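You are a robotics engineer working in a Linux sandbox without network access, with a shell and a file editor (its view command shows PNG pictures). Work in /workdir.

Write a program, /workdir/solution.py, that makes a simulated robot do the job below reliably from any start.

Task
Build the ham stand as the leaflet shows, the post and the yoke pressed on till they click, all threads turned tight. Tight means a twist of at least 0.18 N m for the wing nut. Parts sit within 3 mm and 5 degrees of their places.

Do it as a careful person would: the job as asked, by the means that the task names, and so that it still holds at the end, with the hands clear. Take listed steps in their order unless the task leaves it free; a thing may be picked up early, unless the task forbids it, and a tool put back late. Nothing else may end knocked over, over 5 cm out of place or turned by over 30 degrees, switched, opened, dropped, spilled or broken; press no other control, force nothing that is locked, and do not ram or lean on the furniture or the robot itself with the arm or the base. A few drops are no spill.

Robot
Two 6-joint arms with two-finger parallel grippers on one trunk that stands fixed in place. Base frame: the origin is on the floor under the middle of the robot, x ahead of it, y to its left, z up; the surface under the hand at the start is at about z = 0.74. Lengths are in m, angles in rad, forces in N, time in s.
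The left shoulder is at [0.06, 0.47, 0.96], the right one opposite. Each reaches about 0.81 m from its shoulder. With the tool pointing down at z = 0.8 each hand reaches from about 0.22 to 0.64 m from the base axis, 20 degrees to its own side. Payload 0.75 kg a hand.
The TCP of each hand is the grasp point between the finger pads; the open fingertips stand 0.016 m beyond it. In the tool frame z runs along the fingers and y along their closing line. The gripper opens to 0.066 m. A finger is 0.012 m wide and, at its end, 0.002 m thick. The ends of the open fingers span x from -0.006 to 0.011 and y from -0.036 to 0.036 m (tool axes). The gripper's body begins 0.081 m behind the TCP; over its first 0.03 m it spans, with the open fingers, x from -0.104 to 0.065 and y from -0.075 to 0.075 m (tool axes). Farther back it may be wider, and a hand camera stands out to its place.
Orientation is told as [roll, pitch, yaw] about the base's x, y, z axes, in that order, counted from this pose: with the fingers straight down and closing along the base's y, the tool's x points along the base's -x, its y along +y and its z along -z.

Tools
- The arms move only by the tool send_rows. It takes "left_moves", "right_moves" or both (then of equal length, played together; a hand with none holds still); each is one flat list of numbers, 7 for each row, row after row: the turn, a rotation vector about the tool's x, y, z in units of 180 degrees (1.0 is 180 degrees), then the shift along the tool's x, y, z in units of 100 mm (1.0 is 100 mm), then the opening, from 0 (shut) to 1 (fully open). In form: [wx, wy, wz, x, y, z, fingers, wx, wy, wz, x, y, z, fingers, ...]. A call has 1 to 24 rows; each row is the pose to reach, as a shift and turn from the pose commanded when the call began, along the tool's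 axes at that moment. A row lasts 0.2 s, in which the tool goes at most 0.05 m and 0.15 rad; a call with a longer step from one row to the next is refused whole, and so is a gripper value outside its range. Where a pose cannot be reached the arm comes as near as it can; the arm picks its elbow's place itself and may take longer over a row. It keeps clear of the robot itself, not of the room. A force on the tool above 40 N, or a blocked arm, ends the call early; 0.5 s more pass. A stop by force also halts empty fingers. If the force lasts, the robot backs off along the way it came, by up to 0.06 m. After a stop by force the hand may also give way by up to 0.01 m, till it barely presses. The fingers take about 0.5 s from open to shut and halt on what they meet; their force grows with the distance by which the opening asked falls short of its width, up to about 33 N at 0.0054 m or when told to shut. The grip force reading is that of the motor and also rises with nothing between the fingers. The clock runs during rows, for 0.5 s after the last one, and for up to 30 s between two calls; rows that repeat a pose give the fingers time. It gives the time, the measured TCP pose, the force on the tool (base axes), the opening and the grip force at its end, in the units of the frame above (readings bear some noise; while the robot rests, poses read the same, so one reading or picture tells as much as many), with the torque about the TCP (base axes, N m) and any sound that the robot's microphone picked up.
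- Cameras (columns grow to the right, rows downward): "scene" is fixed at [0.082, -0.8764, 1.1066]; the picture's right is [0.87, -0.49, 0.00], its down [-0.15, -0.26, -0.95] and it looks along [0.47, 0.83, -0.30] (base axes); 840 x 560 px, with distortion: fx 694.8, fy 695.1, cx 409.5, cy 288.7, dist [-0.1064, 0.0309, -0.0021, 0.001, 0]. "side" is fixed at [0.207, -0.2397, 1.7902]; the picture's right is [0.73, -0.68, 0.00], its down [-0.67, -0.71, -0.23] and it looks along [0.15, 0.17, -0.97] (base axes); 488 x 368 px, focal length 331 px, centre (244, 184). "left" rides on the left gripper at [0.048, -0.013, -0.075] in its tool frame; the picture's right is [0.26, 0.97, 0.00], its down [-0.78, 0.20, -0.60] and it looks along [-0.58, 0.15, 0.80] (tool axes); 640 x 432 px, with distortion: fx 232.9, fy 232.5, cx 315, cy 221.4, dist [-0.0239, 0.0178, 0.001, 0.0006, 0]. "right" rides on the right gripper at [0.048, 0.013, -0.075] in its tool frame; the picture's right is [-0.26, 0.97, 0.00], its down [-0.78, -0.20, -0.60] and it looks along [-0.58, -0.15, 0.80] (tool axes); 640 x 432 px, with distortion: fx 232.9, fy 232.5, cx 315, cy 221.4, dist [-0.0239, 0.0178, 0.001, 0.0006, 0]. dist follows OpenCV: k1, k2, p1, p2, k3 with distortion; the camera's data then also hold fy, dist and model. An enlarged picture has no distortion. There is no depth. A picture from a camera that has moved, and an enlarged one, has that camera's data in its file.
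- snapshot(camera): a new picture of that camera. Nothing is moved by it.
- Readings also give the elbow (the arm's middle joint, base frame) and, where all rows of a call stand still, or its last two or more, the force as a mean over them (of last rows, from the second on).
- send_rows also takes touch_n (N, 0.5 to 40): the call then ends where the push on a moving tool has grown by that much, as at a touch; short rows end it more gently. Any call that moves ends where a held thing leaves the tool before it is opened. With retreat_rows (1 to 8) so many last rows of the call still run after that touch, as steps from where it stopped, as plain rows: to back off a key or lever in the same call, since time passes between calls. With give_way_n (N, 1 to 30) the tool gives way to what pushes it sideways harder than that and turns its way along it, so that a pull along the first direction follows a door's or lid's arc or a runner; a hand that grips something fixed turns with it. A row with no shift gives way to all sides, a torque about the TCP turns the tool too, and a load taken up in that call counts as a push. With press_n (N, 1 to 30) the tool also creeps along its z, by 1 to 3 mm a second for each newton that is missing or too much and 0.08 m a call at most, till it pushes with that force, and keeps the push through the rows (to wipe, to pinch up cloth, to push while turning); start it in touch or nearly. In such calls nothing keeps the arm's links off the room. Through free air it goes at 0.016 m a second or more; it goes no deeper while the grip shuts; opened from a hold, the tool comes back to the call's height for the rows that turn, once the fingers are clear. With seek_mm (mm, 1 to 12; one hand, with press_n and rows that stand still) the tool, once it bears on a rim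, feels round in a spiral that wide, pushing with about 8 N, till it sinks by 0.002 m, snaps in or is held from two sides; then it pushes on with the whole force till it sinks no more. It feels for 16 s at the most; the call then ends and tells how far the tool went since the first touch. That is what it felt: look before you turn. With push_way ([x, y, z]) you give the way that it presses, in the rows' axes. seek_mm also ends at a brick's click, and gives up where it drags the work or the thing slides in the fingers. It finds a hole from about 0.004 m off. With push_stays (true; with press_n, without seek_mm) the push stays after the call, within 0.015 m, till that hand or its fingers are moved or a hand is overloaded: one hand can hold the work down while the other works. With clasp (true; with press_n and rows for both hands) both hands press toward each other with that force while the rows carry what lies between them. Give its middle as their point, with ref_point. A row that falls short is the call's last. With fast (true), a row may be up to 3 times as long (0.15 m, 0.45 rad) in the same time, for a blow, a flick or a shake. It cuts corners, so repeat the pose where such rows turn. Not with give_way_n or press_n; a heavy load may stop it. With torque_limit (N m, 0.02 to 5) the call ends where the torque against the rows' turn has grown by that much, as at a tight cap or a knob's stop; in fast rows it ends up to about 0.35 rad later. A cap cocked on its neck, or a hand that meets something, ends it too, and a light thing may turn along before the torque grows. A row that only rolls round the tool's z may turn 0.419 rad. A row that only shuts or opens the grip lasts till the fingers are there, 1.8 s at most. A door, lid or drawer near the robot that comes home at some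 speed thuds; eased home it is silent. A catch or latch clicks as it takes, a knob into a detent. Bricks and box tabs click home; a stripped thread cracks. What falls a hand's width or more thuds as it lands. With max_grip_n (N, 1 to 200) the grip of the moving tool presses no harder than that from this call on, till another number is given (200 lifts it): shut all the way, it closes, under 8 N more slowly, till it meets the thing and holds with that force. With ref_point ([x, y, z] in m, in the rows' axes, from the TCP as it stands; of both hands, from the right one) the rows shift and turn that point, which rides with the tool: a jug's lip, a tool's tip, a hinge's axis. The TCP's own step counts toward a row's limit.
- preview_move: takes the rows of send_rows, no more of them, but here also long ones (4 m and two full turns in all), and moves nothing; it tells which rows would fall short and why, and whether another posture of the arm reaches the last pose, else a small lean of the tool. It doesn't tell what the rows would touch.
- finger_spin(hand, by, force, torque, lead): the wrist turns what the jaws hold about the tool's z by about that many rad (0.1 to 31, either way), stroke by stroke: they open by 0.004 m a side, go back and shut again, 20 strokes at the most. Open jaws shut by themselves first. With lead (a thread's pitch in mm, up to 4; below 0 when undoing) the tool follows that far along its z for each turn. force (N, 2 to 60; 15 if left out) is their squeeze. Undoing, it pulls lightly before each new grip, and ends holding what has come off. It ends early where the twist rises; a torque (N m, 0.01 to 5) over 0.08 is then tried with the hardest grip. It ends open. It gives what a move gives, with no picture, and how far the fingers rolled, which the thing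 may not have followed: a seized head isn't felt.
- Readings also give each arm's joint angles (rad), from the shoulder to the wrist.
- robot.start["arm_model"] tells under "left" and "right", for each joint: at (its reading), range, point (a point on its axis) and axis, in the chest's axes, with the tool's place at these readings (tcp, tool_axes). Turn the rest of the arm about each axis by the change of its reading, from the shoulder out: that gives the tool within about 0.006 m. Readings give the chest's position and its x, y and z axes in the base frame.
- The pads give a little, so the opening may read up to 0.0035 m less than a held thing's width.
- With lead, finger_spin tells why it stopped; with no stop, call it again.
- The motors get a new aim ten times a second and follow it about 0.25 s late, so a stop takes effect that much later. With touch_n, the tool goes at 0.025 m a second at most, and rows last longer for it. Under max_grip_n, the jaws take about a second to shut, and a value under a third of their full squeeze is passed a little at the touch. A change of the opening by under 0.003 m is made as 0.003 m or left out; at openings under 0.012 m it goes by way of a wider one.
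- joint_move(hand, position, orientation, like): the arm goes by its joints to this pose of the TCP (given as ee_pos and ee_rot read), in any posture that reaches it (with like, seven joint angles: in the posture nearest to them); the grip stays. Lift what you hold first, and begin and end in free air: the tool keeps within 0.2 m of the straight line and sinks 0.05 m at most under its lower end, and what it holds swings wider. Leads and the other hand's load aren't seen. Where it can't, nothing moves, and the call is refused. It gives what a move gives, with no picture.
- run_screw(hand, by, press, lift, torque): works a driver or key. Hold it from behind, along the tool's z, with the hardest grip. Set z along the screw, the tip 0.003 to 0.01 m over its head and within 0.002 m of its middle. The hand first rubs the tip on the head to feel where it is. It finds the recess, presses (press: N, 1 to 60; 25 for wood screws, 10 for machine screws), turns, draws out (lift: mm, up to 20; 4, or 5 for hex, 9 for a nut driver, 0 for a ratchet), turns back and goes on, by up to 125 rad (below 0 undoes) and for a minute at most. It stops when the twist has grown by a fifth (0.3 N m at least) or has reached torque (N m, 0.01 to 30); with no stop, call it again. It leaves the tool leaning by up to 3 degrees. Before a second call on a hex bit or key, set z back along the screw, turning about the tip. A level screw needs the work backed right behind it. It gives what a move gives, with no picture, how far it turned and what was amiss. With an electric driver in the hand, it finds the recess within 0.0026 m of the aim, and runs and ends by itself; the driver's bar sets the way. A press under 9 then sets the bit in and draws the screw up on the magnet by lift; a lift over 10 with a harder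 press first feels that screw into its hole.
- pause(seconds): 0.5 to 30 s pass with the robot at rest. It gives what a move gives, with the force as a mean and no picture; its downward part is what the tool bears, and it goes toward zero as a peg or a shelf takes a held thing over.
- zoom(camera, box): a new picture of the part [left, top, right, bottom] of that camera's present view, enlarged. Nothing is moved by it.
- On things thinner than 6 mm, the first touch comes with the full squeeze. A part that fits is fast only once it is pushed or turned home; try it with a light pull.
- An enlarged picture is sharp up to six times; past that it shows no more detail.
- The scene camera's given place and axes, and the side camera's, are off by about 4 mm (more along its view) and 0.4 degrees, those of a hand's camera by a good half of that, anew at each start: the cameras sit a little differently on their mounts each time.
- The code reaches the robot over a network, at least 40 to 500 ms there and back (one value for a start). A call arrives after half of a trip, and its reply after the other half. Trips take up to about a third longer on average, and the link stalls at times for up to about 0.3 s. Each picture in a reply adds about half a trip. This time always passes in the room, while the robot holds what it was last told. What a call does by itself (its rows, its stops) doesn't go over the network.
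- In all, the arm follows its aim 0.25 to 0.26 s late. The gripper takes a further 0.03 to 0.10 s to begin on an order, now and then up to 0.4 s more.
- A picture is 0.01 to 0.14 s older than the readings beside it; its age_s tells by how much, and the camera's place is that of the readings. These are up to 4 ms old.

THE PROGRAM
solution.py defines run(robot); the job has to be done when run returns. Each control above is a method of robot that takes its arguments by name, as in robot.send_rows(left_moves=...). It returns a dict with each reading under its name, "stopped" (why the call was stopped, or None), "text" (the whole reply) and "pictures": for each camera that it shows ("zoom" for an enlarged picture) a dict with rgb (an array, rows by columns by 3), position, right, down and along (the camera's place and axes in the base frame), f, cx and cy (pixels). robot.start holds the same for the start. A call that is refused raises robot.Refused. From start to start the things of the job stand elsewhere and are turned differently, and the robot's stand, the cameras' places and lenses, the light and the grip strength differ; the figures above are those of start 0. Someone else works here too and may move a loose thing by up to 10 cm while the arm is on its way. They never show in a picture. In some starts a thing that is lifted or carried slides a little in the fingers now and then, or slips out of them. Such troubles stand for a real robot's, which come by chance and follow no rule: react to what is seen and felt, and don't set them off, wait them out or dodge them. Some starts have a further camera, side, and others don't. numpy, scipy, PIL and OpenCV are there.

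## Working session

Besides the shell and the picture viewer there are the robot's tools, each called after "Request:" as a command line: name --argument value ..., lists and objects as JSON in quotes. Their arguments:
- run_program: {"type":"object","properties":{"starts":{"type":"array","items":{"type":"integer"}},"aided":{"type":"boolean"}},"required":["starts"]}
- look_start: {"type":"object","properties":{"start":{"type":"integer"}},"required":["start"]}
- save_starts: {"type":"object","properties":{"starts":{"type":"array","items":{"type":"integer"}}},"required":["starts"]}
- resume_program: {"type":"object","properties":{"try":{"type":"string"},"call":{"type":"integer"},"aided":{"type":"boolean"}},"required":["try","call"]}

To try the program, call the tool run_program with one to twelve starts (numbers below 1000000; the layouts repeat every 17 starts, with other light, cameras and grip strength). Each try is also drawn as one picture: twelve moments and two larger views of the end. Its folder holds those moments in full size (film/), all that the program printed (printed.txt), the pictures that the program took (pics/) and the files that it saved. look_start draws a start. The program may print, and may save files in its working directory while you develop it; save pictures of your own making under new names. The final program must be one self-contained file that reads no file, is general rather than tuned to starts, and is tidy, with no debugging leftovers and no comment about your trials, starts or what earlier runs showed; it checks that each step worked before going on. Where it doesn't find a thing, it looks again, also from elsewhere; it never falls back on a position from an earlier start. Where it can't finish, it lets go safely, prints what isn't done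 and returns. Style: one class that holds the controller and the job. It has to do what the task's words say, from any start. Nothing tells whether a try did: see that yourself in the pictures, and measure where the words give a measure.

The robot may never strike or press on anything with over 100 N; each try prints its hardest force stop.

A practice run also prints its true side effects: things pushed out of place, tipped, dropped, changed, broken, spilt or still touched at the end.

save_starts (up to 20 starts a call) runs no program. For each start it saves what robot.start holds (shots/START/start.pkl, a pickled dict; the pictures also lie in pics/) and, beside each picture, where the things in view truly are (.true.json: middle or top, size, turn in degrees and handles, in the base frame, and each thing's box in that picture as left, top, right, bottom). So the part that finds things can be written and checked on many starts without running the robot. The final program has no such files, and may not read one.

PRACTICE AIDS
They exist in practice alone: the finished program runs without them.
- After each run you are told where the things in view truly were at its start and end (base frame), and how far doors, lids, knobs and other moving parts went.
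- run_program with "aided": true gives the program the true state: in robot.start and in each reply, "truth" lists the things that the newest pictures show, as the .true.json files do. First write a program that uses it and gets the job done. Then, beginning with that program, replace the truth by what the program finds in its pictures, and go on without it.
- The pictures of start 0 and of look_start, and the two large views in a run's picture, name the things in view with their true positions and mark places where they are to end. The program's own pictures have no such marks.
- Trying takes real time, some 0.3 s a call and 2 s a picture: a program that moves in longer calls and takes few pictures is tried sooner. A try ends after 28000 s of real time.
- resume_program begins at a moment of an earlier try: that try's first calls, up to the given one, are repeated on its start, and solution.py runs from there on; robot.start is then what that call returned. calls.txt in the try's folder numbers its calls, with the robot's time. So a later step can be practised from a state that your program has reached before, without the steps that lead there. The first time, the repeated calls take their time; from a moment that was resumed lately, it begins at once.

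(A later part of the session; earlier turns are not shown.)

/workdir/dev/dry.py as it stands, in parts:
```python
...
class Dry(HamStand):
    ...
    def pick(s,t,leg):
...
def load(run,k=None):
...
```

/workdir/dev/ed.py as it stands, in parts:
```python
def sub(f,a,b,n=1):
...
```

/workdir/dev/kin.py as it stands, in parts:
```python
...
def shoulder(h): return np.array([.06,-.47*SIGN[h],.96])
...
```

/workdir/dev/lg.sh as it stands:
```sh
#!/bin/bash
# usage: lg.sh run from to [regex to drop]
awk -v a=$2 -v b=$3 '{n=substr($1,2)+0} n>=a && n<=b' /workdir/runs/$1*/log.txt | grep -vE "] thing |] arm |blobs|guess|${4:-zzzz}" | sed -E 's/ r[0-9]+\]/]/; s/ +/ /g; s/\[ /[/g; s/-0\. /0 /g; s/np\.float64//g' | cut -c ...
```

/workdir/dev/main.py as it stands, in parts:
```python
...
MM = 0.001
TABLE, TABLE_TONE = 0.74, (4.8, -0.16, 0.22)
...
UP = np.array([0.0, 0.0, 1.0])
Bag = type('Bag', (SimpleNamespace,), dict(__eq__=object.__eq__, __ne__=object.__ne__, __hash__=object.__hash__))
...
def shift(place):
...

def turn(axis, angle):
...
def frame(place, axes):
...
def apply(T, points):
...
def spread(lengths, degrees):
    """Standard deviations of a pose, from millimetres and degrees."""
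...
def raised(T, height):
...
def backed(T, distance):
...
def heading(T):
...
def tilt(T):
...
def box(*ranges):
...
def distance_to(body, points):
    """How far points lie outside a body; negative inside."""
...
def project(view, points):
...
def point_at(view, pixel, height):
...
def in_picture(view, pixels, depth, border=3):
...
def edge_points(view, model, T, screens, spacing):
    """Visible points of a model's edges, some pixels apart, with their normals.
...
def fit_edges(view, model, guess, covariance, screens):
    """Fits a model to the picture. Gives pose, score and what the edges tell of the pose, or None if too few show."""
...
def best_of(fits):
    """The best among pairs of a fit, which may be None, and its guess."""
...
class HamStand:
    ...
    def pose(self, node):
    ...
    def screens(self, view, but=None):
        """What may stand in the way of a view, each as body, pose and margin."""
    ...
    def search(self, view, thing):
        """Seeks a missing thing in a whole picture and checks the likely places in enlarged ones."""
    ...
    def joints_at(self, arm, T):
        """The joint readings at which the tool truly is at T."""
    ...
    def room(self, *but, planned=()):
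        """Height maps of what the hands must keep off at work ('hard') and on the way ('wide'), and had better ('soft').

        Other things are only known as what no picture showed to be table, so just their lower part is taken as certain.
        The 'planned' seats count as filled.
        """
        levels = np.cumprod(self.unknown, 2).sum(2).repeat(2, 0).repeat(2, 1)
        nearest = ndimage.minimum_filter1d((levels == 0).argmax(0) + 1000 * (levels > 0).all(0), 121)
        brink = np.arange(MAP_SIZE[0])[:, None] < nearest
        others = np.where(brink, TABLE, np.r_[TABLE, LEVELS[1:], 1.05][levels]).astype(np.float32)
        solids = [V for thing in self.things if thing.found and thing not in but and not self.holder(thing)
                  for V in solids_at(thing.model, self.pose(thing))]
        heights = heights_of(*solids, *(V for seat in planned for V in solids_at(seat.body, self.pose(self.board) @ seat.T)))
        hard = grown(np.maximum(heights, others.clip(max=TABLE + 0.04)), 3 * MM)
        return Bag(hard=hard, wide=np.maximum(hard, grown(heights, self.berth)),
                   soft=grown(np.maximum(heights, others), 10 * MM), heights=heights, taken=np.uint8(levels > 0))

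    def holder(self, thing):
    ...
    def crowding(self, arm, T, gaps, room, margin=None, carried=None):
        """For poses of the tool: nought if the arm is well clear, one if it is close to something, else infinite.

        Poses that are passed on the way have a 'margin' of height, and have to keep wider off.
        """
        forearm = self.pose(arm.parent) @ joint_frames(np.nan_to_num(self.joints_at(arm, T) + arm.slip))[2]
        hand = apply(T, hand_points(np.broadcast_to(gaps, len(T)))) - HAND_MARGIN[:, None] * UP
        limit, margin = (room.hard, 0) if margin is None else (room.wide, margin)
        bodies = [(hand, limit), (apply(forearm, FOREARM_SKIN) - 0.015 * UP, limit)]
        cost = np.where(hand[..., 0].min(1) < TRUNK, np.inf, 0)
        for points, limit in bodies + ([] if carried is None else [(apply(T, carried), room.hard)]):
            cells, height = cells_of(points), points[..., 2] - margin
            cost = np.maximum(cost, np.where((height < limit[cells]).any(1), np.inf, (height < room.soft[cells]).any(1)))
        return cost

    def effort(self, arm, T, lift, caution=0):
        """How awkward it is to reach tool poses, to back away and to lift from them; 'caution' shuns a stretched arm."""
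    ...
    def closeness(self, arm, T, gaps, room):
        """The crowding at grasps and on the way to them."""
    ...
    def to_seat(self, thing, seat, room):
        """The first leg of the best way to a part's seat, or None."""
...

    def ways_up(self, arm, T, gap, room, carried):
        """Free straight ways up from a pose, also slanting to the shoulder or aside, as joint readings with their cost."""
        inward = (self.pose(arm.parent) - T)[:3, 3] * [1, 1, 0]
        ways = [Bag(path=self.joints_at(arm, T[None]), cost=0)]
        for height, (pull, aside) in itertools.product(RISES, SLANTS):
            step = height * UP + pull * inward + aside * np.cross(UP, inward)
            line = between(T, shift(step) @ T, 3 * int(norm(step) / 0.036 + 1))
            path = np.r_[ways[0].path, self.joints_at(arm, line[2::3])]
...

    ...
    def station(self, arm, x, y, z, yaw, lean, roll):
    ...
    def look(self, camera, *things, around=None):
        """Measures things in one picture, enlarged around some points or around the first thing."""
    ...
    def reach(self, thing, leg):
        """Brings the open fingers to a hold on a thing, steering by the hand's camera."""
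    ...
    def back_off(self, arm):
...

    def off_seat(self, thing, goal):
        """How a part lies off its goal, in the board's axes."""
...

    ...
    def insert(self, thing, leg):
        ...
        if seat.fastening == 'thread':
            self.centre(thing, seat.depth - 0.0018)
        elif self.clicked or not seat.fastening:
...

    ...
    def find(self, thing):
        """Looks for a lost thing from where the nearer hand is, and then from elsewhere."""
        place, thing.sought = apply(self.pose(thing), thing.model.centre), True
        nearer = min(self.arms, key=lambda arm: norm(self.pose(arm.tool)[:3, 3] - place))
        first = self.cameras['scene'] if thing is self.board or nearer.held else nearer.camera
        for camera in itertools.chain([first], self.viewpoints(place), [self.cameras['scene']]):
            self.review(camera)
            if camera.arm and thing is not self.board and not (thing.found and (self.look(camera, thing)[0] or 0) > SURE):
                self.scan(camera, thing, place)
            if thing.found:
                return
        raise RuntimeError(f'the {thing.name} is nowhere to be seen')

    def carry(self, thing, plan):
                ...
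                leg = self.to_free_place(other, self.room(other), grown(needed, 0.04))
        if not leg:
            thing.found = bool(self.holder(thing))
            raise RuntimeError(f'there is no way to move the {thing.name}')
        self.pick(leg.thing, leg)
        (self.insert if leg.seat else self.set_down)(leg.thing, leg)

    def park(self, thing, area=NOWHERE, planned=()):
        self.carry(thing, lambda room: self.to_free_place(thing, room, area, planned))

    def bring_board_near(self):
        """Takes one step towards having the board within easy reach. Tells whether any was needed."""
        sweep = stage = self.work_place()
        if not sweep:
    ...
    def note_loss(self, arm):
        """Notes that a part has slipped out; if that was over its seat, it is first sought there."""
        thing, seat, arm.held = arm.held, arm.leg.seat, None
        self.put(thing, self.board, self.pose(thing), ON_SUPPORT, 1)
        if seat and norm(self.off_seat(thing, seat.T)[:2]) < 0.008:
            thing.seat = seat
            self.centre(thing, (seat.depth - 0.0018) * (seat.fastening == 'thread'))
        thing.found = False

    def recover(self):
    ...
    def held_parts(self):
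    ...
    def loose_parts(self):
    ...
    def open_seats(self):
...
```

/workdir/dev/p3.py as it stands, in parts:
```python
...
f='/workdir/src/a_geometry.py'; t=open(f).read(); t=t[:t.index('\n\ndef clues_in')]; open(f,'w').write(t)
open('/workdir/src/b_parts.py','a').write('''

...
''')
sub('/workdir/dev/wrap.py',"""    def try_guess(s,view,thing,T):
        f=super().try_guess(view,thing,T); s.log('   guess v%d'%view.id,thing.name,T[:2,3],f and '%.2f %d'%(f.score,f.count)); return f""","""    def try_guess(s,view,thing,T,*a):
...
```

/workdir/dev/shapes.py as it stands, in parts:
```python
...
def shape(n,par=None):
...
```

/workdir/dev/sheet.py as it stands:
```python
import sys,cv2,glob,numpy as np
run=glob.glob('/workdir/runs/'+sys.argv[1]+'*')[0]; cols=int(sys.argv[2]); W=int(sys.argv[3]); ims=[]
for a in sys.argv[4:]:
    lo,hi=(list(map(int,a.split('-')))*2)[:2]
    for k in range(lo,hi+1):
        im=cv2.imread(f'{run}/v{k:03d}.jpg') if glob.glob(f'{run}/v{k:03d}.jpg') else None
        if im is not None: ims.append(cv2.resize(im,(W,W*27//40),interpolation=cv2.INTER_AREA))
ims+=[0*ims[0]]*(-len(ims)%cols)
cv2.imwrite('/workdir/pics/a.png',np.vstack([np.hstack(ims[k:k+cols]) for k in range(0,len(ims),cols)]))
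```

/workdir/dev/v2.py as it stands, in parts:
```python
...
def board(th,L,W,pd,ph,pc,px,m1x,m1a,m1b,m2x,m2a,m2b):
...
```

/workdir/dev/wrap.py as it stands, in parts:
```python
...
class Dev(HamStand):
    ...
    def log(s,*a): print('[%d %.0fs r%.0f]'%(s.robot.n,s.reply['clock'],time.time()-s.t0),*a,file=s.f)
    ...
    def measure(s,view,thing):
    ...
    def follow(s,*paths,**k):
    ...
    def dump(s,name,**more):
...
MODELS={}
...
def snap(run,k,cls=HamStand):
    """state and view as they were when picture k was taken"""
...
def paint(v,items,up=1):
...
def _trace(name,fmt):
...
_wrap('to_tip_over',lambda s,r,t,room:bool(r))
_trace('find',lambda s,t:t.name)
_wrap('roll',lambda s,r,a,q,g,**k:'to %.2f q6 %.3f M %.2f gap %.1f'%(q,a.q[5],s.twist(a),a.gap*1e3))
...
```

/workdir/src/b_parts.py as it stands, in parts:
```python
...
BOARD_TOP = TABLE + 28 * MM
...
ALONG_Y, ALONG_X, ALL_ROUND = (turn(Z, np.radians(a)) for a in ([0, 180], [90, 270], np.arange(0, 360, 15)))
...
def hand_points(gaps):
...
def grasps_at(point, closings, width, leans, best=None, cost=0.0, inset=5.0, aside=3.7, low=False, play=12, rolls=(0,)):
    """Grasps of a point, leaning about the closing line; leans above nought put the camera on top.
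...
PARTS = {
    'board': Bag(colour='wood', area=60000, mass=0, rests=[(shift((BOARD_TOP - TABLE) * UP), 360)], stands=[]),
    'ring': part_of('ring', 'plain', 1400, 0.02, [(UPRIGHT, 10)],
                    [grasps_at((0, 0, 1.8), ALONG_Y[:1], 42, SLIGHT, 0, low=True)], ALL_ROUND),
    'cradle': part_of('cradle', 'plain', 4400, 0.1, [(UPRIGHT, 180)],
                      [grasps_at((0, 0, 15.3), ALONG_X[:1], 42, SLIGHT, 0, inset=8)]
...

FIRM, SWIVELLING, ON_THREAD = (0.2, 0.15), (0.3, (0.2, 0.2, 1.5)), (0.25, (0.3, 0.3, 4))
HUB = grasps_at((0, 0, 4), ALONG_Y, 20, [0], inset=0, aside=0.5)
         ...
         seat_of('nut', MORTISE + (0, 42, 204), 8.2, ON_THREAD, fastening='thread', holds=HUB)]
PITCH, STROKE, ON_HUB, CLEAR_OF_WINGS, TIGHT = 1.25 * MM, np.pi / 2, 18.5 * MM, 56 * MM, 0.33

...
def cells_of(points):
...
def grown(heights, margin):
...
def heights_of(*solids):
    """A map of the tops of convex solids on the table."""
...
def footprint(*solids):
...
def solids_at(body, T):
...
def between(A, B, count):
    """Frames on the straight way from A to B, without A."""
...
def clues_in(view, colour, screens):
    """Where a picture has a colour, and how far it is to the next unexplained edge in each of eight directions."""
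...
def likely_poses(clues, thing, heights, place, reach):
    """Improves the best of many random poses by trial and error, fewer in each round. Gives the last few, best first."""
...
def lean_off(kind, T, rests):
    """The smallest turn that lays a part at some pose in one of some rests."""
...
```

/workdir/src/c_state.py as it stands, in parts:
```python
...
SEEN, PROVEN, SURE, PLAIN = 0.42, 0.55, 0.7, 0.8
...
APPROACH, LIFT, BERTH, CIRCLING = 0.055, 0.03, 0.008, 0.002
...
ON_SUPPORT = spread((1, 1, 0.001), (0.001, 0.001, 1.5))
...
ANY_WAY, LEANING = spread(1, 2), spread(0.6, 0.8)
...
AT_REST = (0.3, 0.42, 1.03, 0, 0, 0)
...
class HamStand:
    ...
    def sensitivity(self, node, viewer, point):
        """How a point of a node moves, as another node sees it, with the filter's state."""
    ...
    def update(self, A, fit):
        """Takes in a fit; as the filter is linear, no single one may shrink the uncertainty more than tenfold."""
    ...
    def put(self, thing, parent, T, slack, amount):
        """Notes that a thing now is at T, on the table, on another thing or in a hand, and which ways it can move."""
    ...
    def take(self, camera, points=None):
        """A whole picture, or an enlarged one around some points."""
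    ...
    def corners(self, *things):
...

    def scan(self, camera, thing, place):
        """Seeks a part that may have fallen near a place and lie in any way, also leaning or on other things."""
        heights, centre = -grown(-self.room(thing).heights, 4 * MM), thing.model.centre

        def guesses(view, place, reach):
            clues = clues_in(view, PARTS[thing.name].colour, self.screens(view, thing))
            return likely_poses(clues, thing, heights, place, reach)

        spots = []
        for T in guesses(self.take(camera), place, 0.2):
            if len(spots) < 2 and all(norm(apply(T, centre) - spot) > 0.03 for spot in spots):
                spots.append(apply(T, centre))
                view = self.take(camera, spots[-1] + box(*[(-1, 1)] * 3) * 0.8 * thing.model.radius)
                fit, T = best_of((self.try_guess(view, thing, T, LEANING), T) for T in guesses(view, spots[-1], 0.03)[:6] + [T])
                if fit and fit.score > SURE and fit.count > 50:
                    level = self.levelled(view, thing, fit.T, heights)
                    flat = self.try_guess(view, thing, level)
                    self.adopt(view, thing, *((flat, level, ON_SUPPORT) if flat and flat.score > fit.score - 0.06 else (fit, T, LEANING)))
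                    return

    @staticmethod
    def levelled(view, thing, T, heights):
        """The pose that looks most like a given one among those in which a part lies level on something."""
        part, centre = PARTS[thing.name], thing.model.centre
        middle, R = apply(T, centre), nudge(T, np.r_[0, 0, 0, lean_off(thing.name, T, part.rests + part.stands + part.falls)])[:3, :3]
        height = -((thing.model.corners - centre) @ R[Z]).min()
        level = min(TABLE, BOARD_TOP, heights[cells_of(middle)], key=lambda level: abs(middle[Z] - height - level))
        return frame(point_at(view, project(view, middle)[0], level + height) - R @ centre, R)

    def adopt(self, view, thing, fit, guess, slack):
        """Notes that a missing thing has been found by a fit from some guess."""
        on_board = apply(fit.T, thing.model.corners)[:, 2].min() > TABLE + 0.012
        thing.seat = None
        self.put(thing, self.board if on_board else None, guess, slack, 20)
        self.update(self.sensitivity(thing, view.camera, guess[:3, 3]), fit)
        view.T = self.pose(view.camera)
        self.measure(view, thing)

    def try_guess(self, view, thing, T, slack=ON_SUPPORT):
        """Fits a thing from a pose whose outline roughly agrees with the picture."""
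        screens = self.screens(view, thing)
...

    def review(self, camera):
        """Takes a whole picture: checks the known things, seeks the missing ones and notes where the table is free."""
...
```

View /workdir/pics/a.png

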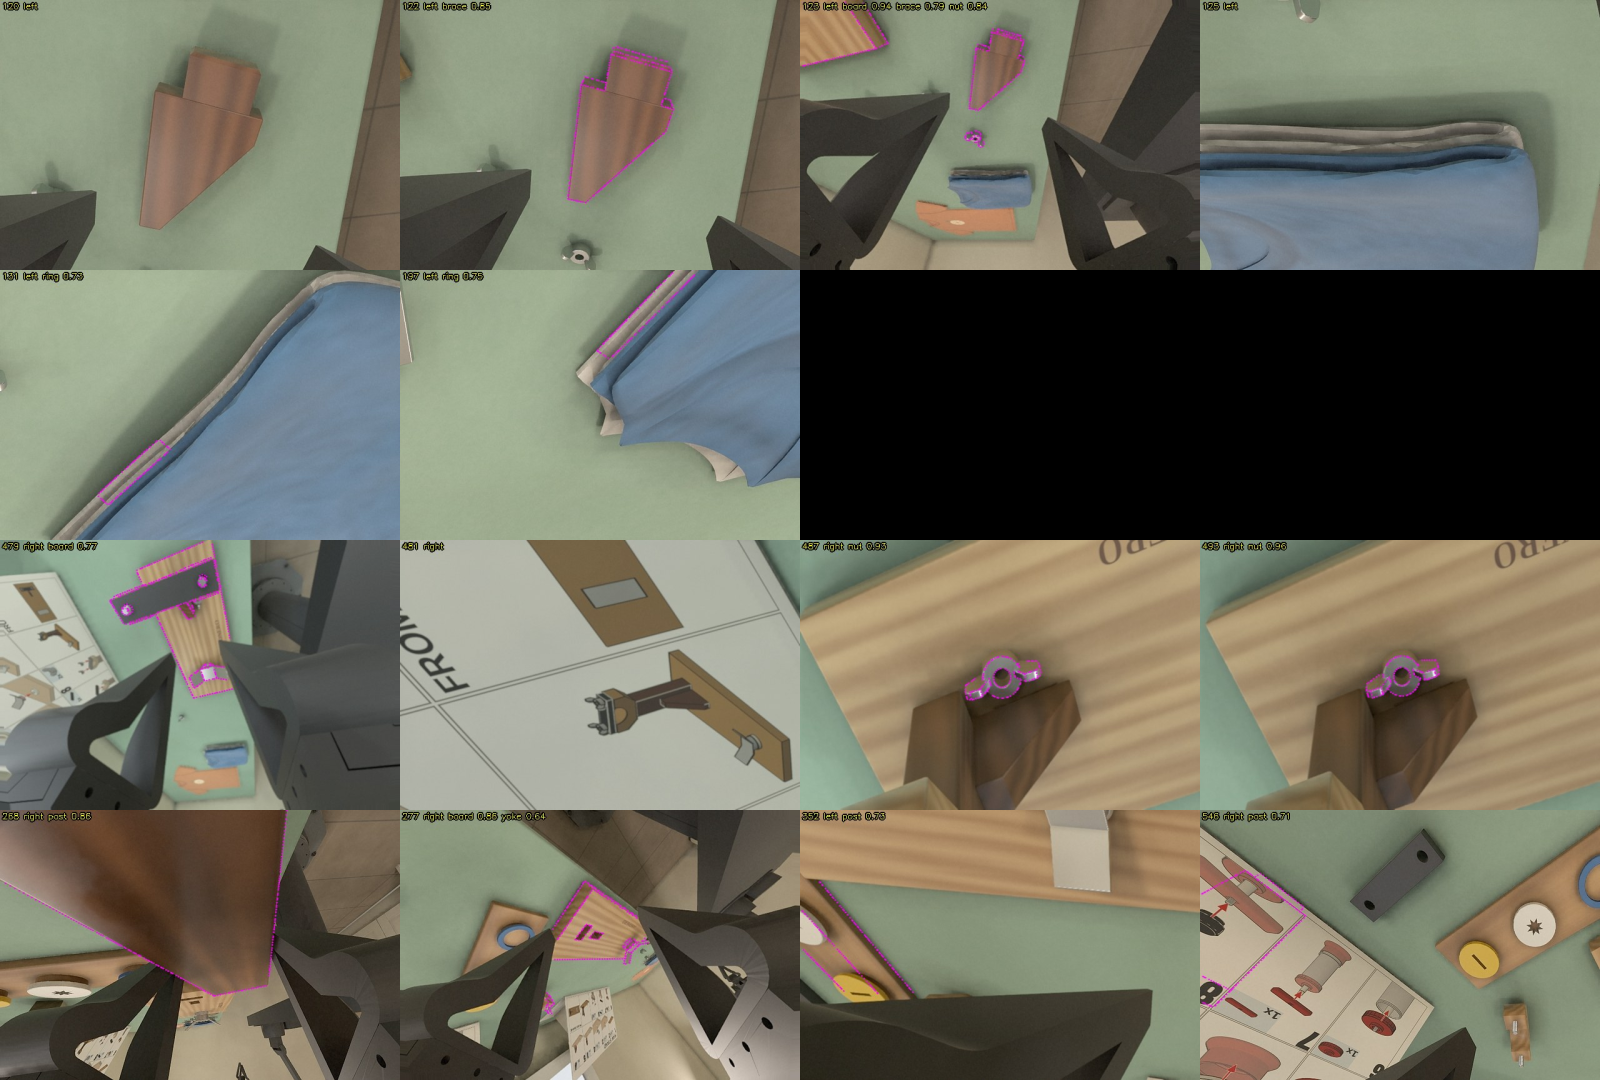

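```bash
cd /workdir; dev/lg.sh 040_start184 452 476 "follow|board|bar|yoke|brace|cradle|ring|post" 140 | head -30; echo; dev/lg.sh 040_start187 459 486 "follow|board|bar|yoke|brace|cradle|ring|post" 140 | head -24; python3 dev/sheet.py 040_start184 4 400 458 463 465 467 468;  cp pics/a.png pics/c.png; python3 dev/sheet.py 040_start187 4 400 465 467 477 479; cp pics/a.png pics/d.png; python3 - <<'E'
import cv2,numpy as np
ims=[cv2.imread(f'/workdir/pics/{k}.png') for k in 'cd']; cv2.imwrite('/workdir/pics/a.png',np.vstack(ims))
E
```

```text
[452 759s] set_fingers right ask 38.0 gap 38.0 F 0.2
[453 762s] centre 0.0
[453 762s] set_fast False
[454 762s] > pick nut left g106 seat 0 goal [0.28 0.04 0.74] lean 0
[458 775s] v458 left nut 0.69 0.69 n 184 d [0.2 -0.1 0.1 0 0 -0.1] m2 0 
[458 775s] TROUBLE the nut is not where it was [('step', 2083), ('mount', 2014), ('carry', 1979), ('pick', 1659), ('reach', 1626), ('confirm
[460 777s] > find nut
[462 777s] v462 left nut 0.69 0.69 n 183 d [0. 0. 0 0 0. -0.3] m2 0 
[462 777s] adopt v462 nut 0.69 [393. 252. 752.] up [0 0. 1.]
[463 777s] v463 left nut 0.67 0.67 n 187 d [0. 0. 0 0 0. -0.] m2 0 
[463 777s] > scan nut left
[465 777s] v465 left nut 0.76 n 163 d [0 0 -0.1 -0.2 0.2 0 ] m2 0 
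[465 777s] adopt v465 nut 0.76 LEAN [392. 251. 747.] up [0.37 0.02 0.93]
[465 777s] > pick nut left g13 seat 0 goal [0.28 0.02 0.74] lean 10
[468 794s] v468 left nut 0.31 0.41 n 190 d [1.6 -0.5 1.3 0 -0.3 0 ] REJ 
[468 794s] TROUBLE the nut is not where it was [('step', 2083), ('mount', 2014), ('carry', 1979), ('pick', 1659), ('reach', 1626), ('confirm
[470 796s] > find nut
[472 796s] v472 left nut 0.81 n 202 d [0. 0. -0.1 0 0. 0.4] m2 1 
[472 796s] adopt v472 nut 0.80 [393. 251. 751.] up [0 0. 1.]
[473 796s] v473 left nut 0.78 n 199 d [-0.1 0. -0.1 0 0. 0 ] m2 1 
[473 796s] > pick nut left g5 seat 0 goal [0.28 0.02 0.74] lean 0
[475 802s] v475 left nut 0.76 n 185 d [-0.2 -0.2 -0.3 0 0. 0. ] m2 0 

[459 808s] set_fingers right ask 0.0 gap 0.0 F 24.4
[459 808s] TROUBLE a move was stopped: left the tool [('step', 2083), ('mount', 2014), ('carry', 1980), ('insert', 1798), ('engage', 1761), 
[463 812s] set_fingers right ask 32.0 gap 32.0 F 0.0
[464 815s] > find nut
[466 815s] v466 right nut 0.71 n 81 d [0. 0 0. 0 0 -0.] m2 1 
[466 815s] adopt v466 nut 0.68 [416. -72. 752.] up [0 0 1.]
[467 815s] v467 right nut 0.72 n 89 d [0 0 0. 0. 0 0.] m2 0 
[467 815s] TROUBLE there is no way to move the nut [('step', 2083), ('mount', 2014), ('carry', 1978)]
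[469 819s] > find nut
[471 819s] v471 right nut 0.69 0.69 n 85 d [0. 0 0. 0 0 -0.] m2 1 
[471 819s] adopt v471 nut 0.70 [416. -72. 752.] up [0 0 1.]
[472 819s] v472 right nut 0.74 n 88 d [0 -0.1 0. 0 0 -0.1] m2 1 
[472 819s] TROUBLE there is no way to move the nut [('step', 2083), ('mount', 2014), ('carry', 1978)]
[474 824s] > find nut
[476 824s] v476 right nut 0.69 0.69 n 84 d [0. 0 0. 0. 0 -0.2] m2 1 
[476 824s] adopt v476 nut 0.70 [416. -72. 752.] up [0 0 1.]
[477 824s] v477 right nut 0.69 0.67 n 86 d [-0.1 0 0. 0. 0 0. ] m2 1 
[477 824s] > scan nut right
[479 824s] v479 right nut 0.90 n 144 d [0. 0 0. 0. 0.1 -0.1] m2 0 
[479 824s] adopt v479 nut 0.90 LEAN [421. -75. 775.] up [-0.07 0.01 1. ]
[479 824s] > pick nut right g35 seat 0 goal [0.38 -0.06 0.74] lean 4
[481 839s] v481 right nut 0.78 n 190 d [1. -0.2 2.3 -0.1 -0.7 0.1] m2 2 
[483 841s] v483 right nut 0.68 0.79 n 201 d [0.5 -0.8 1.3 -0.8 -0.4 1.1] m2 0 MOVED
[485 844s] v485 right nut 0.72 n 206 d [0.3 0.4 0.8 0 -0.2 0 ] m2 2 
```

View /workdir/pics/a.png

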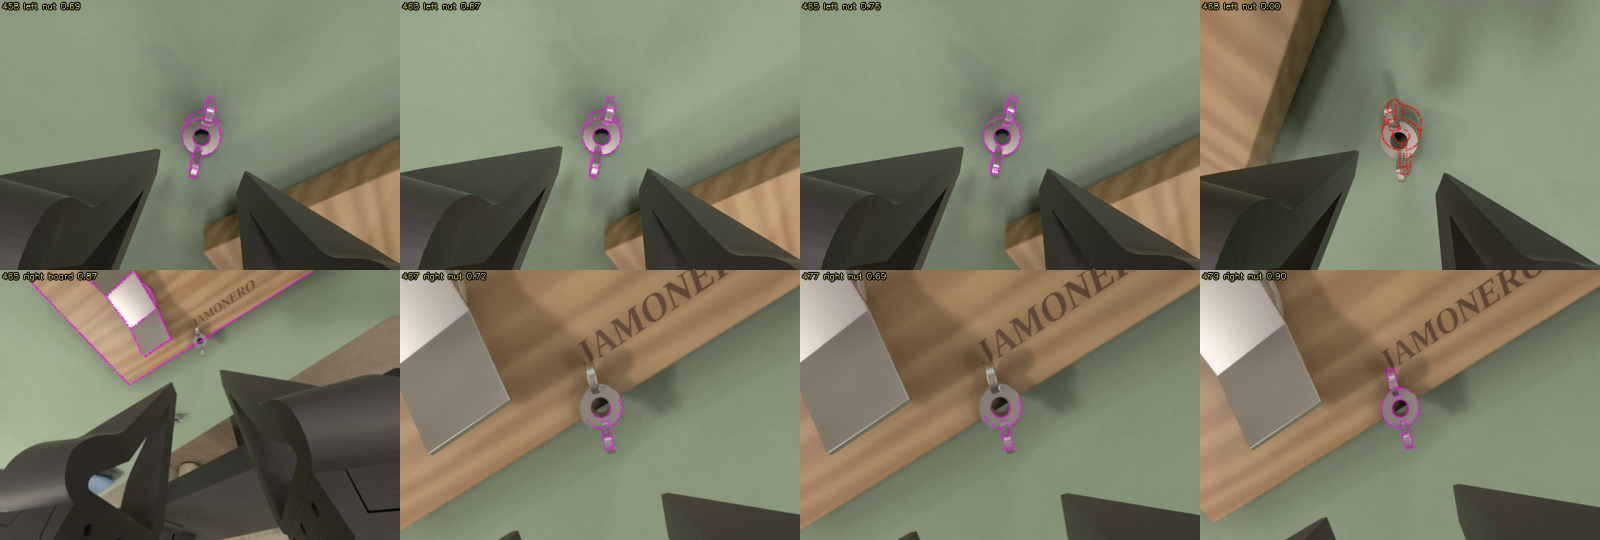

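```bash
cd /workdir/dev; grep "guess v487" ../runs/040_start190/log.txt | sed -E 's/ +/ /g' | cut -c1-110; cat > z3.py <<'E'
from wrap import *
import re,random
def cases(name,pat='04',least=150,n=40):
    out=[]
    for d in sorted(glob.glob(f'/workdir/runs/{pat}*')):
        mode=None
        for l in open(d+'/log.txt'):
            m=re.search(r'\] > (\w+)',l)
            if m: mode=m.group(1)
            m=re.search(r' v(\d+) (left|right) %s ([\d.]+) .*n (\d+) '%name,l)
            if m and mode in('pick','tighten') and int(m.group(4))>least and 'REJ' not in l: out.append((os.path.basename(d),int(m.group(1)),mode))
    random.seed(1); random.shuffle(out); res=[]
    for run,k,mode in out:
        s,v=snap(run,k); ts=[t for t in s.things if t.name==name and t.found]
        t=min(ts,key=lambda t:norm(s.pose(t)[:3,3]-v.T[:3,3]))
        if s.holder(t) or tilt(s.pose(t))>.1 and name=='nut': continue
        s.measure(v,t); res.append((s.pose(t),v,s.screens(v,t),mode))
        if len(res)==n: break
    return res
if __name__=='__main__':
    C=cases('nut',n=48); ims=[]
    for T,v,sc,mode in C[:12]:
        m=MODELS['nut']; c=project(v,apply(T,m.centre))[0]*3; im=paint(v,[(m,T,sc)],3); x,y=(c-200).astype(int).clip(0,[1920-400,1296-400]); ims.append(im[y:y+400,x:x+400])
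    cv2.imwrite('/workdir/pics/a.png',np.vstack([np.hstack(ims[k:k+4]) for k in (0,4,8)]))
    for T,v,sc,mode in C: v.camera=None
    pickle.dump([(T,vars(v),[(vars(b),P,m) for b,P,m in sc],mode) for T,v,sc,mode in C],open('/tmp/nuts.pkl','wb'))
E
python3 z3.py
```

```text
[487 913s r1123] guess v487 nut [ 0.43 -0.22 0.76] lean [ 0.02 -0.06 1. ] 0.92 182
[487 913s r1123] guess v487 nut [ 0.43 -0.22 0.77] lean [-0.03 -0. 1. ] 0.93 183
[487 913s r1123] guess v487 nut [ 0.43 -0.22 0.77] lean [-0.03 -0.01 1. ] 0.92 181
[487 913s r1124] guess v487 nut [ 0.43 -0.22 0.77] lean [-0. 0.01 1. ] 0.92 182
[487 913s r1124] guess v487 nut [ 0.43 -0.22 0.77] lean [ 0.02 -0.03 1. ] 0.93 183
[487 913s r1124] guess v487 nut [ 0.43 -0.22 0.77] lean [-0.04 -0.01 1. ] 0.92 181
[487 913s r1124] guess v487 nut [ 0.44 -0.22 0.75] lean [ 0.17 -0.07 0.98] 0.93 180
[487 913s r1124] guess v487 nut [ 0.43 -0.22 0.77] [0. 0. 1.] 0.82 219
```

View /workdir/pics/a.png

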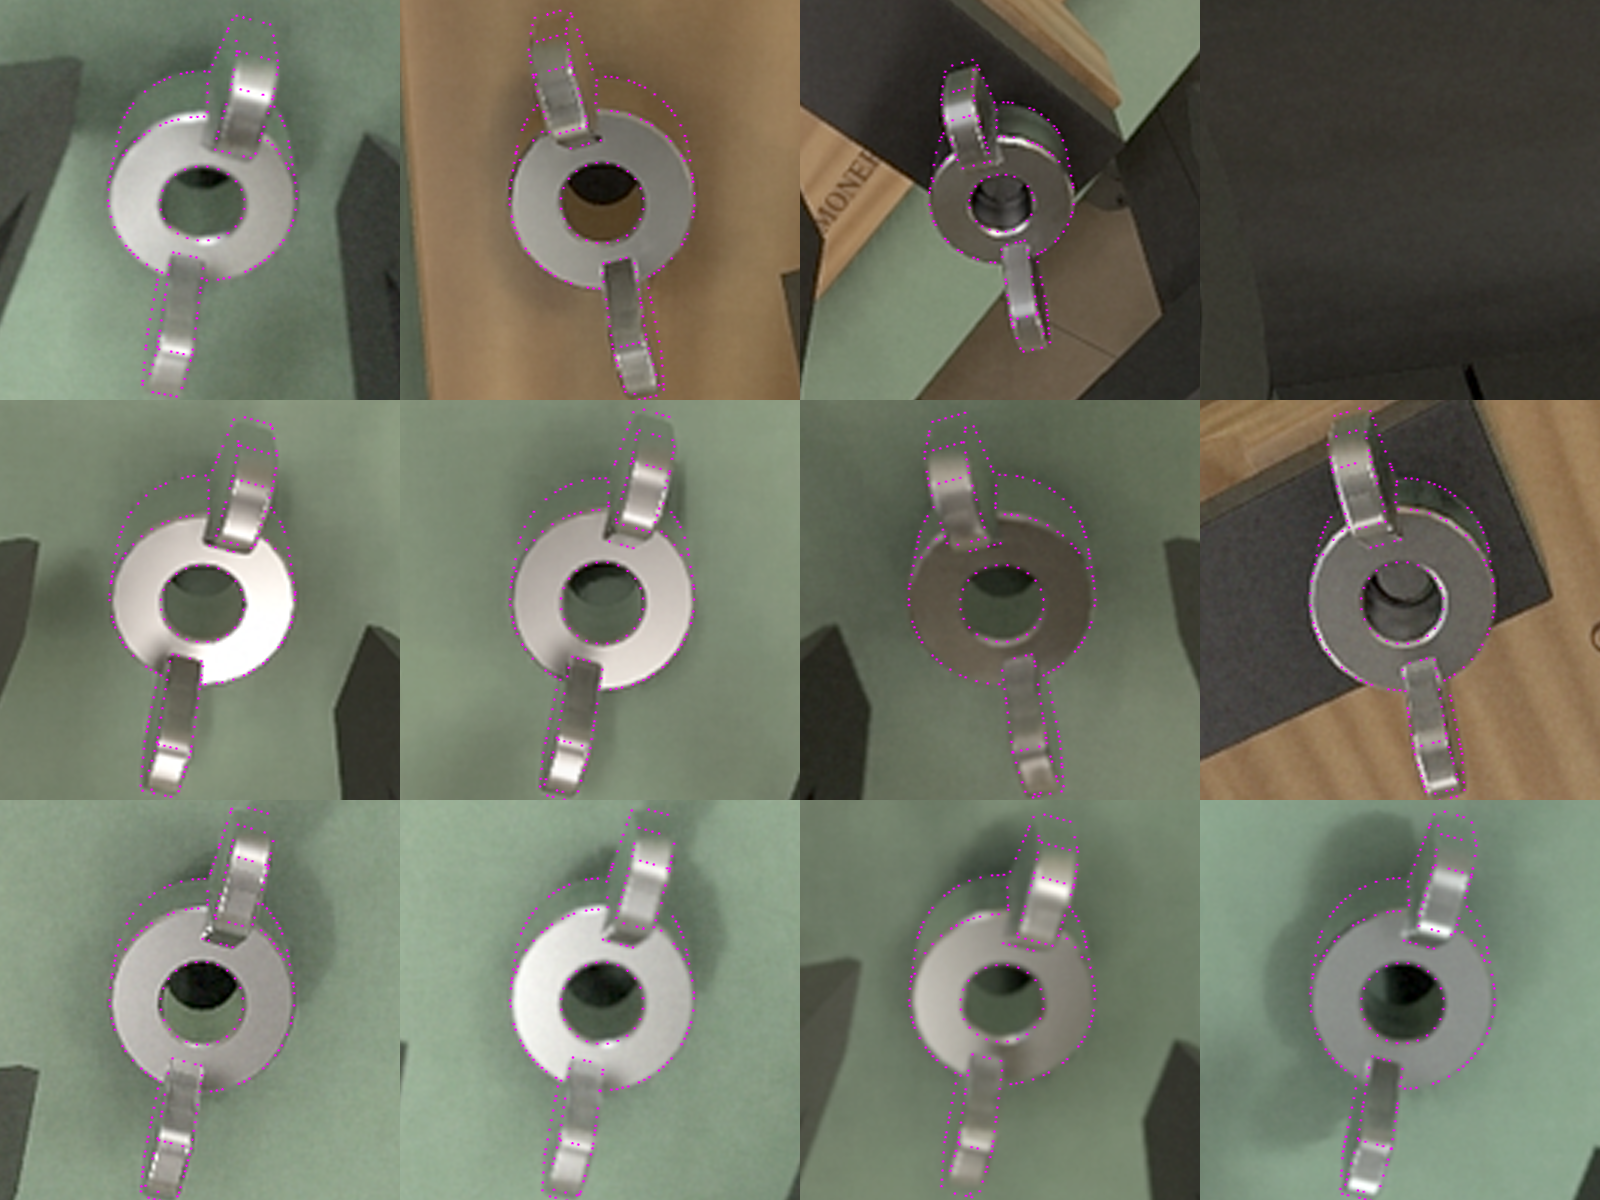

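```bash
cd /workdir; cp -r src src_040; cat > dev/p4.py <<'E'
from ed import sub
f='/workdir/src/c_state.py'; t=open(f).read()
a=t.index('    def scan(self'); b=t.index('    def review(self')
t=t[:a]+'''    def scan(self, camera, thing, place):
        """Seeks a part that may have fallen near a place and lie in any way, also leaning or on other things."""
        heights, model, spots = -grown(-self.room(thing).heights, 4 * MM), thing.model, []

        def guesses_in(view, place, reach):
            clues = clues_in(view, PARTS[thing.name].colour, self.screens(view, thing))
            return likely_poses(clues, thing, heights, place, reach)

        for rough in guesses_in(self.take(camera), place, 0.2):
            spot = apply(rough, model.centre)
            if len(spots) < 2 and all(norm(spot - other) > 0.03 for other in spots):
                spots.append(spot)
                view = self.take(camera, spot + box(*[(-0.8, 0.8)] * 3) * model.radius)
                guesses = guesses_in(view, spot, 0.03)[:5] + [rough]
                leaning, T = best_of((self.try_guess(view, thing, T, LEANING), T) for T in guesses)
                guesses = [levelled(view, thing, T, heights) for T in guesses]
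                level, L = best_of((self.try_guess(view, thing, T), T) for T in guesses)
                if level and level.score > max(PROVEN, leaning.score if leaning else 0) - 0.1 and level.score > 0.65:
                    return self.adopt(view, thing, level, L, ON_SUPPORT)
                if leaning and leaning.score > SURE:
                    return self.adopt(view, thing, leaning, T, LEANING)

    def try_guess(self, view, thing, T, slack=ON_SUPPORT):
        """Fits a thing from a pose whose outline roughly agrees with the picture; None if that ends in nonsense."""
        screens = self.screens(view, thing)
        points = edge_points(view, thing.model, T, screens, 5)
        if len(points.J) < 10:
            return None
        A = self.sensitivity(None, view.camera, T[:3, 3])
        J = points.J[:, :6] * (points.depth / view.f / (0.05 * thing.model.radius + 2.5 * MM))[:, None]
        prior = inv(A @ self.P @ A.T + np.diag((20 * slack + spread(0.3, 0.2)) ** 2)) + J.T @ J / len(J)
        fit = fit_edges(view, thing.model, T, inv(prior), screens)
        return fit if fit and (thing is self.board or self.is_seated(thing, fit.T) or self.may_lie(view, thing, fit.T)) else None

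    def may_lie(self, view, thing, T):
        """Whether a part at some pose is mostly in the picture, not too steep and not inside other things."""
        part = PARTS[thing.name]
        skin = apply(T, part.skin)
        depths = [distance_to(other.model, apply(inv(self.pose(other)), skin)).min()
                  for other in self.things if other.found and other is not thing]
        return (in_picture(view, *project(view, skin)).mean() > 0.7 and min(depths, default=0) > -6 * MM
                and norm(lean_off(thing.name, T, part.rests + part.stands + part.falls)) < np.radians(45))

    def is_seated(self, thing, T):
        """Whether a part at some pose stands on or over the seat that it was meant for."""
        if not thing.seat:
            return False
        error = (inv(self.pose(self.board) @ thing.seat.T) @ T)[:3, 3]
        return norm(error[:2]) < 0.008 and -0.008 < error[Z] < thing.seat.depth + 0.01 and T[Z, Z] > 0.96

    def adopt(self, view, thing, fit, guess, slack):
        """Notes that a missing thing has been found by a fit from some guess."""
        thing.seat = thing.seat if self.is_seated(thing, fit.T) else None
        on_board = thing.seat or apply(fit.T, thing.model.corners)[:, 2].min() > TABLE + 0.012
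        self.put(thing, self.board if on_board else None, guess, slack, 20)
        self.update(self.sensitivity(thing, view.camera, guess[:3, 3]), fit)
        view.T = self.pose(view.camera)
        self.measure(view, thing)

'''+t[b:]
open(f,'w').write(t)
sub('c',"if level and level.score > max(PROVEN, leaning.score if leaning else 0) - 0.1 and level.score > 0.65:","if level and level.score + 0.1 > max(SURE, leaning.score if leaning else 0):")
open('/workdir/src/b_parts.py','a').write('''

def levelled(view, thing, T, heights):
    """The pose that looks most like a given one among those in which a part lies level on something."""
    part, centre = PARTS[thing.name], thing.model.centre
    R = Rotation.from_rotvec(lean_off(thing.name, T, part.rests + part.stands + part.falls)).as_matrix() @ T[:3, :3]
    middle, height = apply(T, centre), -((thing.model.corners - centre) @ R[Z]).min()
    level = min(TABLE, BOARD_TOP, heights[cells_of(middle)], key=lambda level: abs(middle[Z] - height - level))
    return frame(point_at(view, project(view, middle)[0], level + height) - R @ centre, R)
''')
sub('g','''        """Looks for a lost thing from where the nearer hand is, and then from elsewhere."""
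        place, thing.sought = apply(self.pose(thing), thing.model.centre), True
''','''        """Looks for a lost thing from where the nearer hand is, and then from elsewhere, till it shows well or twice.

        A part that lies on top of the place where it was is moved away first.
        """
        place, thing.sought = apply(self.pose(thing), thing.model.centre), True
        for other in self.loose_parts() if thing.parent is None and thing is not self.board and self.board.found else ():
            if other.found and heights_of(*solids_at(other.model, self.pose(other)))[cells_of(place)] > place[Z]:
                return self.park(other, footprint(self.corners(thing)))
''')
sub('g','''            self.review(camera)
            if camera.arm and thing is not self.board and not (thing.found and (self.look(camera, thing)[0] or 0) > SURE):
                self.scan(camera, thing, place)
            if thing.found:
                return
        raise''','''            least = PROVEN if thing.found or thing.seat or thing is self.board else SURE
            self.review(camera)
            score = self.look(camera, thing)[0] if thing.found else 0
            if score is not None and score > least:
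                return
            if score is not None and camera.arm and thing is not self.board:
                self.scan(camera, thing, place)
        thing.found = False
        raise''')
sub('g','''        thing, seat, arm.held = arm.held, arm.leg.seat, None
        self.put(thing, self.board, self.pose(thing), ON_SUPPORT, 1)
        if seat and norm(self.off_seat(thing, seat.T)[:2]) < 0.008:
            thing.seat = seat
            self.centre(thing, (seat.depth - 0.0018) * (seat.fastening == 'thread'))
        thing.found = False
''','''        thing, arm.held = arm.held, None
        self.put(thing, self.board, self.pose(thing), ON_SUPPORT, 1)
        thing.seat = seat = arm.leg.seat
        if self.is_seated(thing, self.pose(thing)):
            self.centre(thing, (seat.depth - STARTED) * (seat.fastening == 'thread'))
        else:
            thing.seat = None
        thing.found = False
''')
sub('f',"self.centre(thing, seat.depth - 0.0018)","self.centre(thing, seat.depth - STARTED)")
sub('b',"PITCH, STROKE, ON_HUB, CLEAR_OF_WINGS, TIGHT = 1.25 * MM, np.pi / 2, 18.5 * MM, 56 * MM, 0.33","PITCH, STARTED, ON_HUB, CLEAR_OF_WINGS = 1.25 * MM, 1.8 * MM, 18.5 * MM, 56 * MM\nSTROKE, TIGHT = np.pi / 2, 0.33")
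# table's edge
sub('e',"soft=grown(np.maximum(heights, others), 10 * MM), heights=heights, taken=np.uint8(levels > 0))","soft=grown(np.maximum(heights, others), 10 * MM), heights=heights, taken=np.uint8(levels > 0),\n                   brink=grown(np.uint8(brink), 0.02))")
sub('e','''        return cost

    def effort''','''        return cost if carried is None else cost + 2 * room.brink[cells_of(apply(T, carried).mean(1))]

    def effort''')
sub('e','''        Poses that are passed on the way have a 'margin' of height, and have to keep wider off.
''','''        Poses that are passed on the way have a 'margin' of height, and have to keep wider off. Carrying a part over
        the table's edge costs more.
''')
# drag
sub('e','''    def ways_up(self''','''    def drag_for(self, thing):
        """Arm, hold and way for dragging a part with the fingertips to where it has more room or is nearer; or None."""
        T, room, skin = self.pose(thing), self.room(thing), apply(self.pose(thing), PARTS[thing.name].skin[::3])
        core = apply(T, thing.model.solids[0].mean(0))
        holds = shift(core * [1, 1, 0] + heights_of(*solids_at(thing.model, T))[cells_of(core)] * UP) @ FINGERTIPS_DOWN
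        touched = distance_to(thing.model, apply(inv(T) @ holds, hand_points(0))).min(1)
        holds, level = holds[touched > touched.max() - 3 * MM], skin[:, Z].min()
        ways = np.concatenate([length * ALL_ROUND[:, :3, X] for length in (0, 0.03, 0.06, 0.1)])
        tracks = room.hard[cells_of(skin + np.linspace(0.3, 1, 8)[:, None, None, None] * ways[:, None])]
        hemmed = np.mean([(grown(room.hard, margin)[cells_of(skin + ways[:, None])] > level + 0.01).mean(1)
                          for margin in (0.015, 0.03, 0.06)], 0)
        far = np.min([norm((core + ways - arm.shoulder[:3, 3])[:, :2], axis=1) for arm in self.arms], 0)
        costs = hemmed + 10 * far.clip(0.55) + norm(ways, axis=1) + room.brink[cells_of(core + ways)]
        free = (abs(tracks - level) < 0.008).mean((0, 2)) > 0.98
        for way in ways[[k for k in np.argsort(costs) if free[k] and costs[k] < costs[0]]]:
            efforts = [sum(self.effort(arm, H, LIFT) + self.closeness(arm, H, np.zeros(len(H)), room)
                           for H in shift(np.outer((0, 0.5, 1), way))[:, None] @ holds) for arm in self.arms]
            a, g = np.unravel_index(np.argmin(efforts), np.shape(efforts))
            if efforts[a][g] < np.inf:
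                return Bag(arm=self.arms[a], hold=inv(T) @ holds[g], opening=0.0, way=way)
        return None

    def ways_up(self''')
sub('b','''FIRM, SWIVELLING''','''FINGERTIPS_DOWN = np.array([g.T for g in grasps_at((0, 0, 0), ALL_ROUND, 0, range(-60, 51, 10), low=True, play=0)])
FIRM, SWIVELLING''')
sub('f','''    def off_seat(self''','''    def drag(self, thing, leg):
        """Draws a part along by pressing lightly on its top."""
        arm = leg.arm
        self.reach(thing, leg)
        here = self.pose(arm.tool)
        low = raised(self.pose(thing) @ leg.hold, -0.01)
        self.follow((arm, self.joints_at(arm, np.r_[between(here, low, 4), between(low, shift(leg.way) @ low, 12)])))
        self.put(thing, thing.parent, shift(leg.way) @ self.pose(thing), thing.slack, 1)
        thing.found = False
        self.back_off(arm)

    def off_seat(self''')
sub('g','''        if not leg:
            thing.found = bool(self.holder(thing))
            raise RuntimeError(f'there is no way to move the {thing.name}')
        self.pick(leg.thing, leg)
        (self.insert if leg.seat else self.set_down)(leg.thing, leg)
''','''        if leg:
            self.pick(leg.thing, leg)
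            (self.insert if leg.seat else self.set_down)(leg.thing, leg)
            return
        if not self.held_parts() and (leg := self.drag_for(thing)):
            self.drag(thing, leg)
        thing.found = bool(self.holder(thing))
        raise RuntimeError(f'no grasp takes the {thing.name} to where it is needed')
''')
sub('f','''        self.put(thing, thing.parent, shift(leg.way) @ self.pose(thing), thing.slack, 1)
        thing.found = False
''','''        self.put(thing, thing.parent, shift(leg.way) @ self.pose(thing), thing.slack, 1)
''')
sub('/workdir/dev/wrap.py',"_trace('find',","_trace('drag',lambda s,t,l:t.name+' %s %s lean %.0f'%(l.arm.name,l.way,np.degrees(tilt(s.pose(t)@l.hold))))\n_trace('find',")
E
cd dev && python3 p4.py && python3 mk.py && cat > z4.py <<'E'
from dry import *
for run,k,name in (('040_start194',392,'yoke'),('040_start190',487,'nut')):
    s=load(run,k); t=min((t for t in s.loose_parts() if t.name==name),key=lambda t:s.pose(t)[1,3]); t.found=True
    if name=='nut': T=s.pose(t); t.T=inv(s.pose(s.board))@shift([.423,-.228,s.pose(s.board)[2,3]])@turn(Z,heading(T))
    for n in range(3):
        t0=time.time(); l=s.drag_for(t); print(name,s.pose(t)[:3,3],l and (l.arm.name,l.way,np.degrees(tilt(s.pose(t)@l.hold))),'%.1fs'%(time.time()-t0))
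        if not l: break
        print(' way',s.way(l.arm,s.station(l.arm,*AT_REST),backed(s.pose(t)@l.hold,APPROACH),0.,s.room()) is not None)
        s.put(t,t.parent,shift(l.way)@s.pose(t),t.slack,1)
        if s.to_seat(t,s.open_seats()[0],s.room(t)): print(' ok'); break
E
python3 z4.py
```

```text
import 1.2884297370910645 {'ring': 10, 'cradle': 47, 'post': 95, 'brace': 193, 'yoke': 66, 'bar': 88, 'nut': 107} [240, 59]
yoke [ 0.68 -0.33  0.76] ('right', array([-0.07, -0.07,  0.  ]), np.float64(20.00000000000001)) 0.6s
 way True
 ok
nut [ 0.42 -0.23  0.77] ('right', array([-0.03,  0.1 ,  0.  ]), np.float64(39.999999999999986)) 0.4s
 way True
 ok
```

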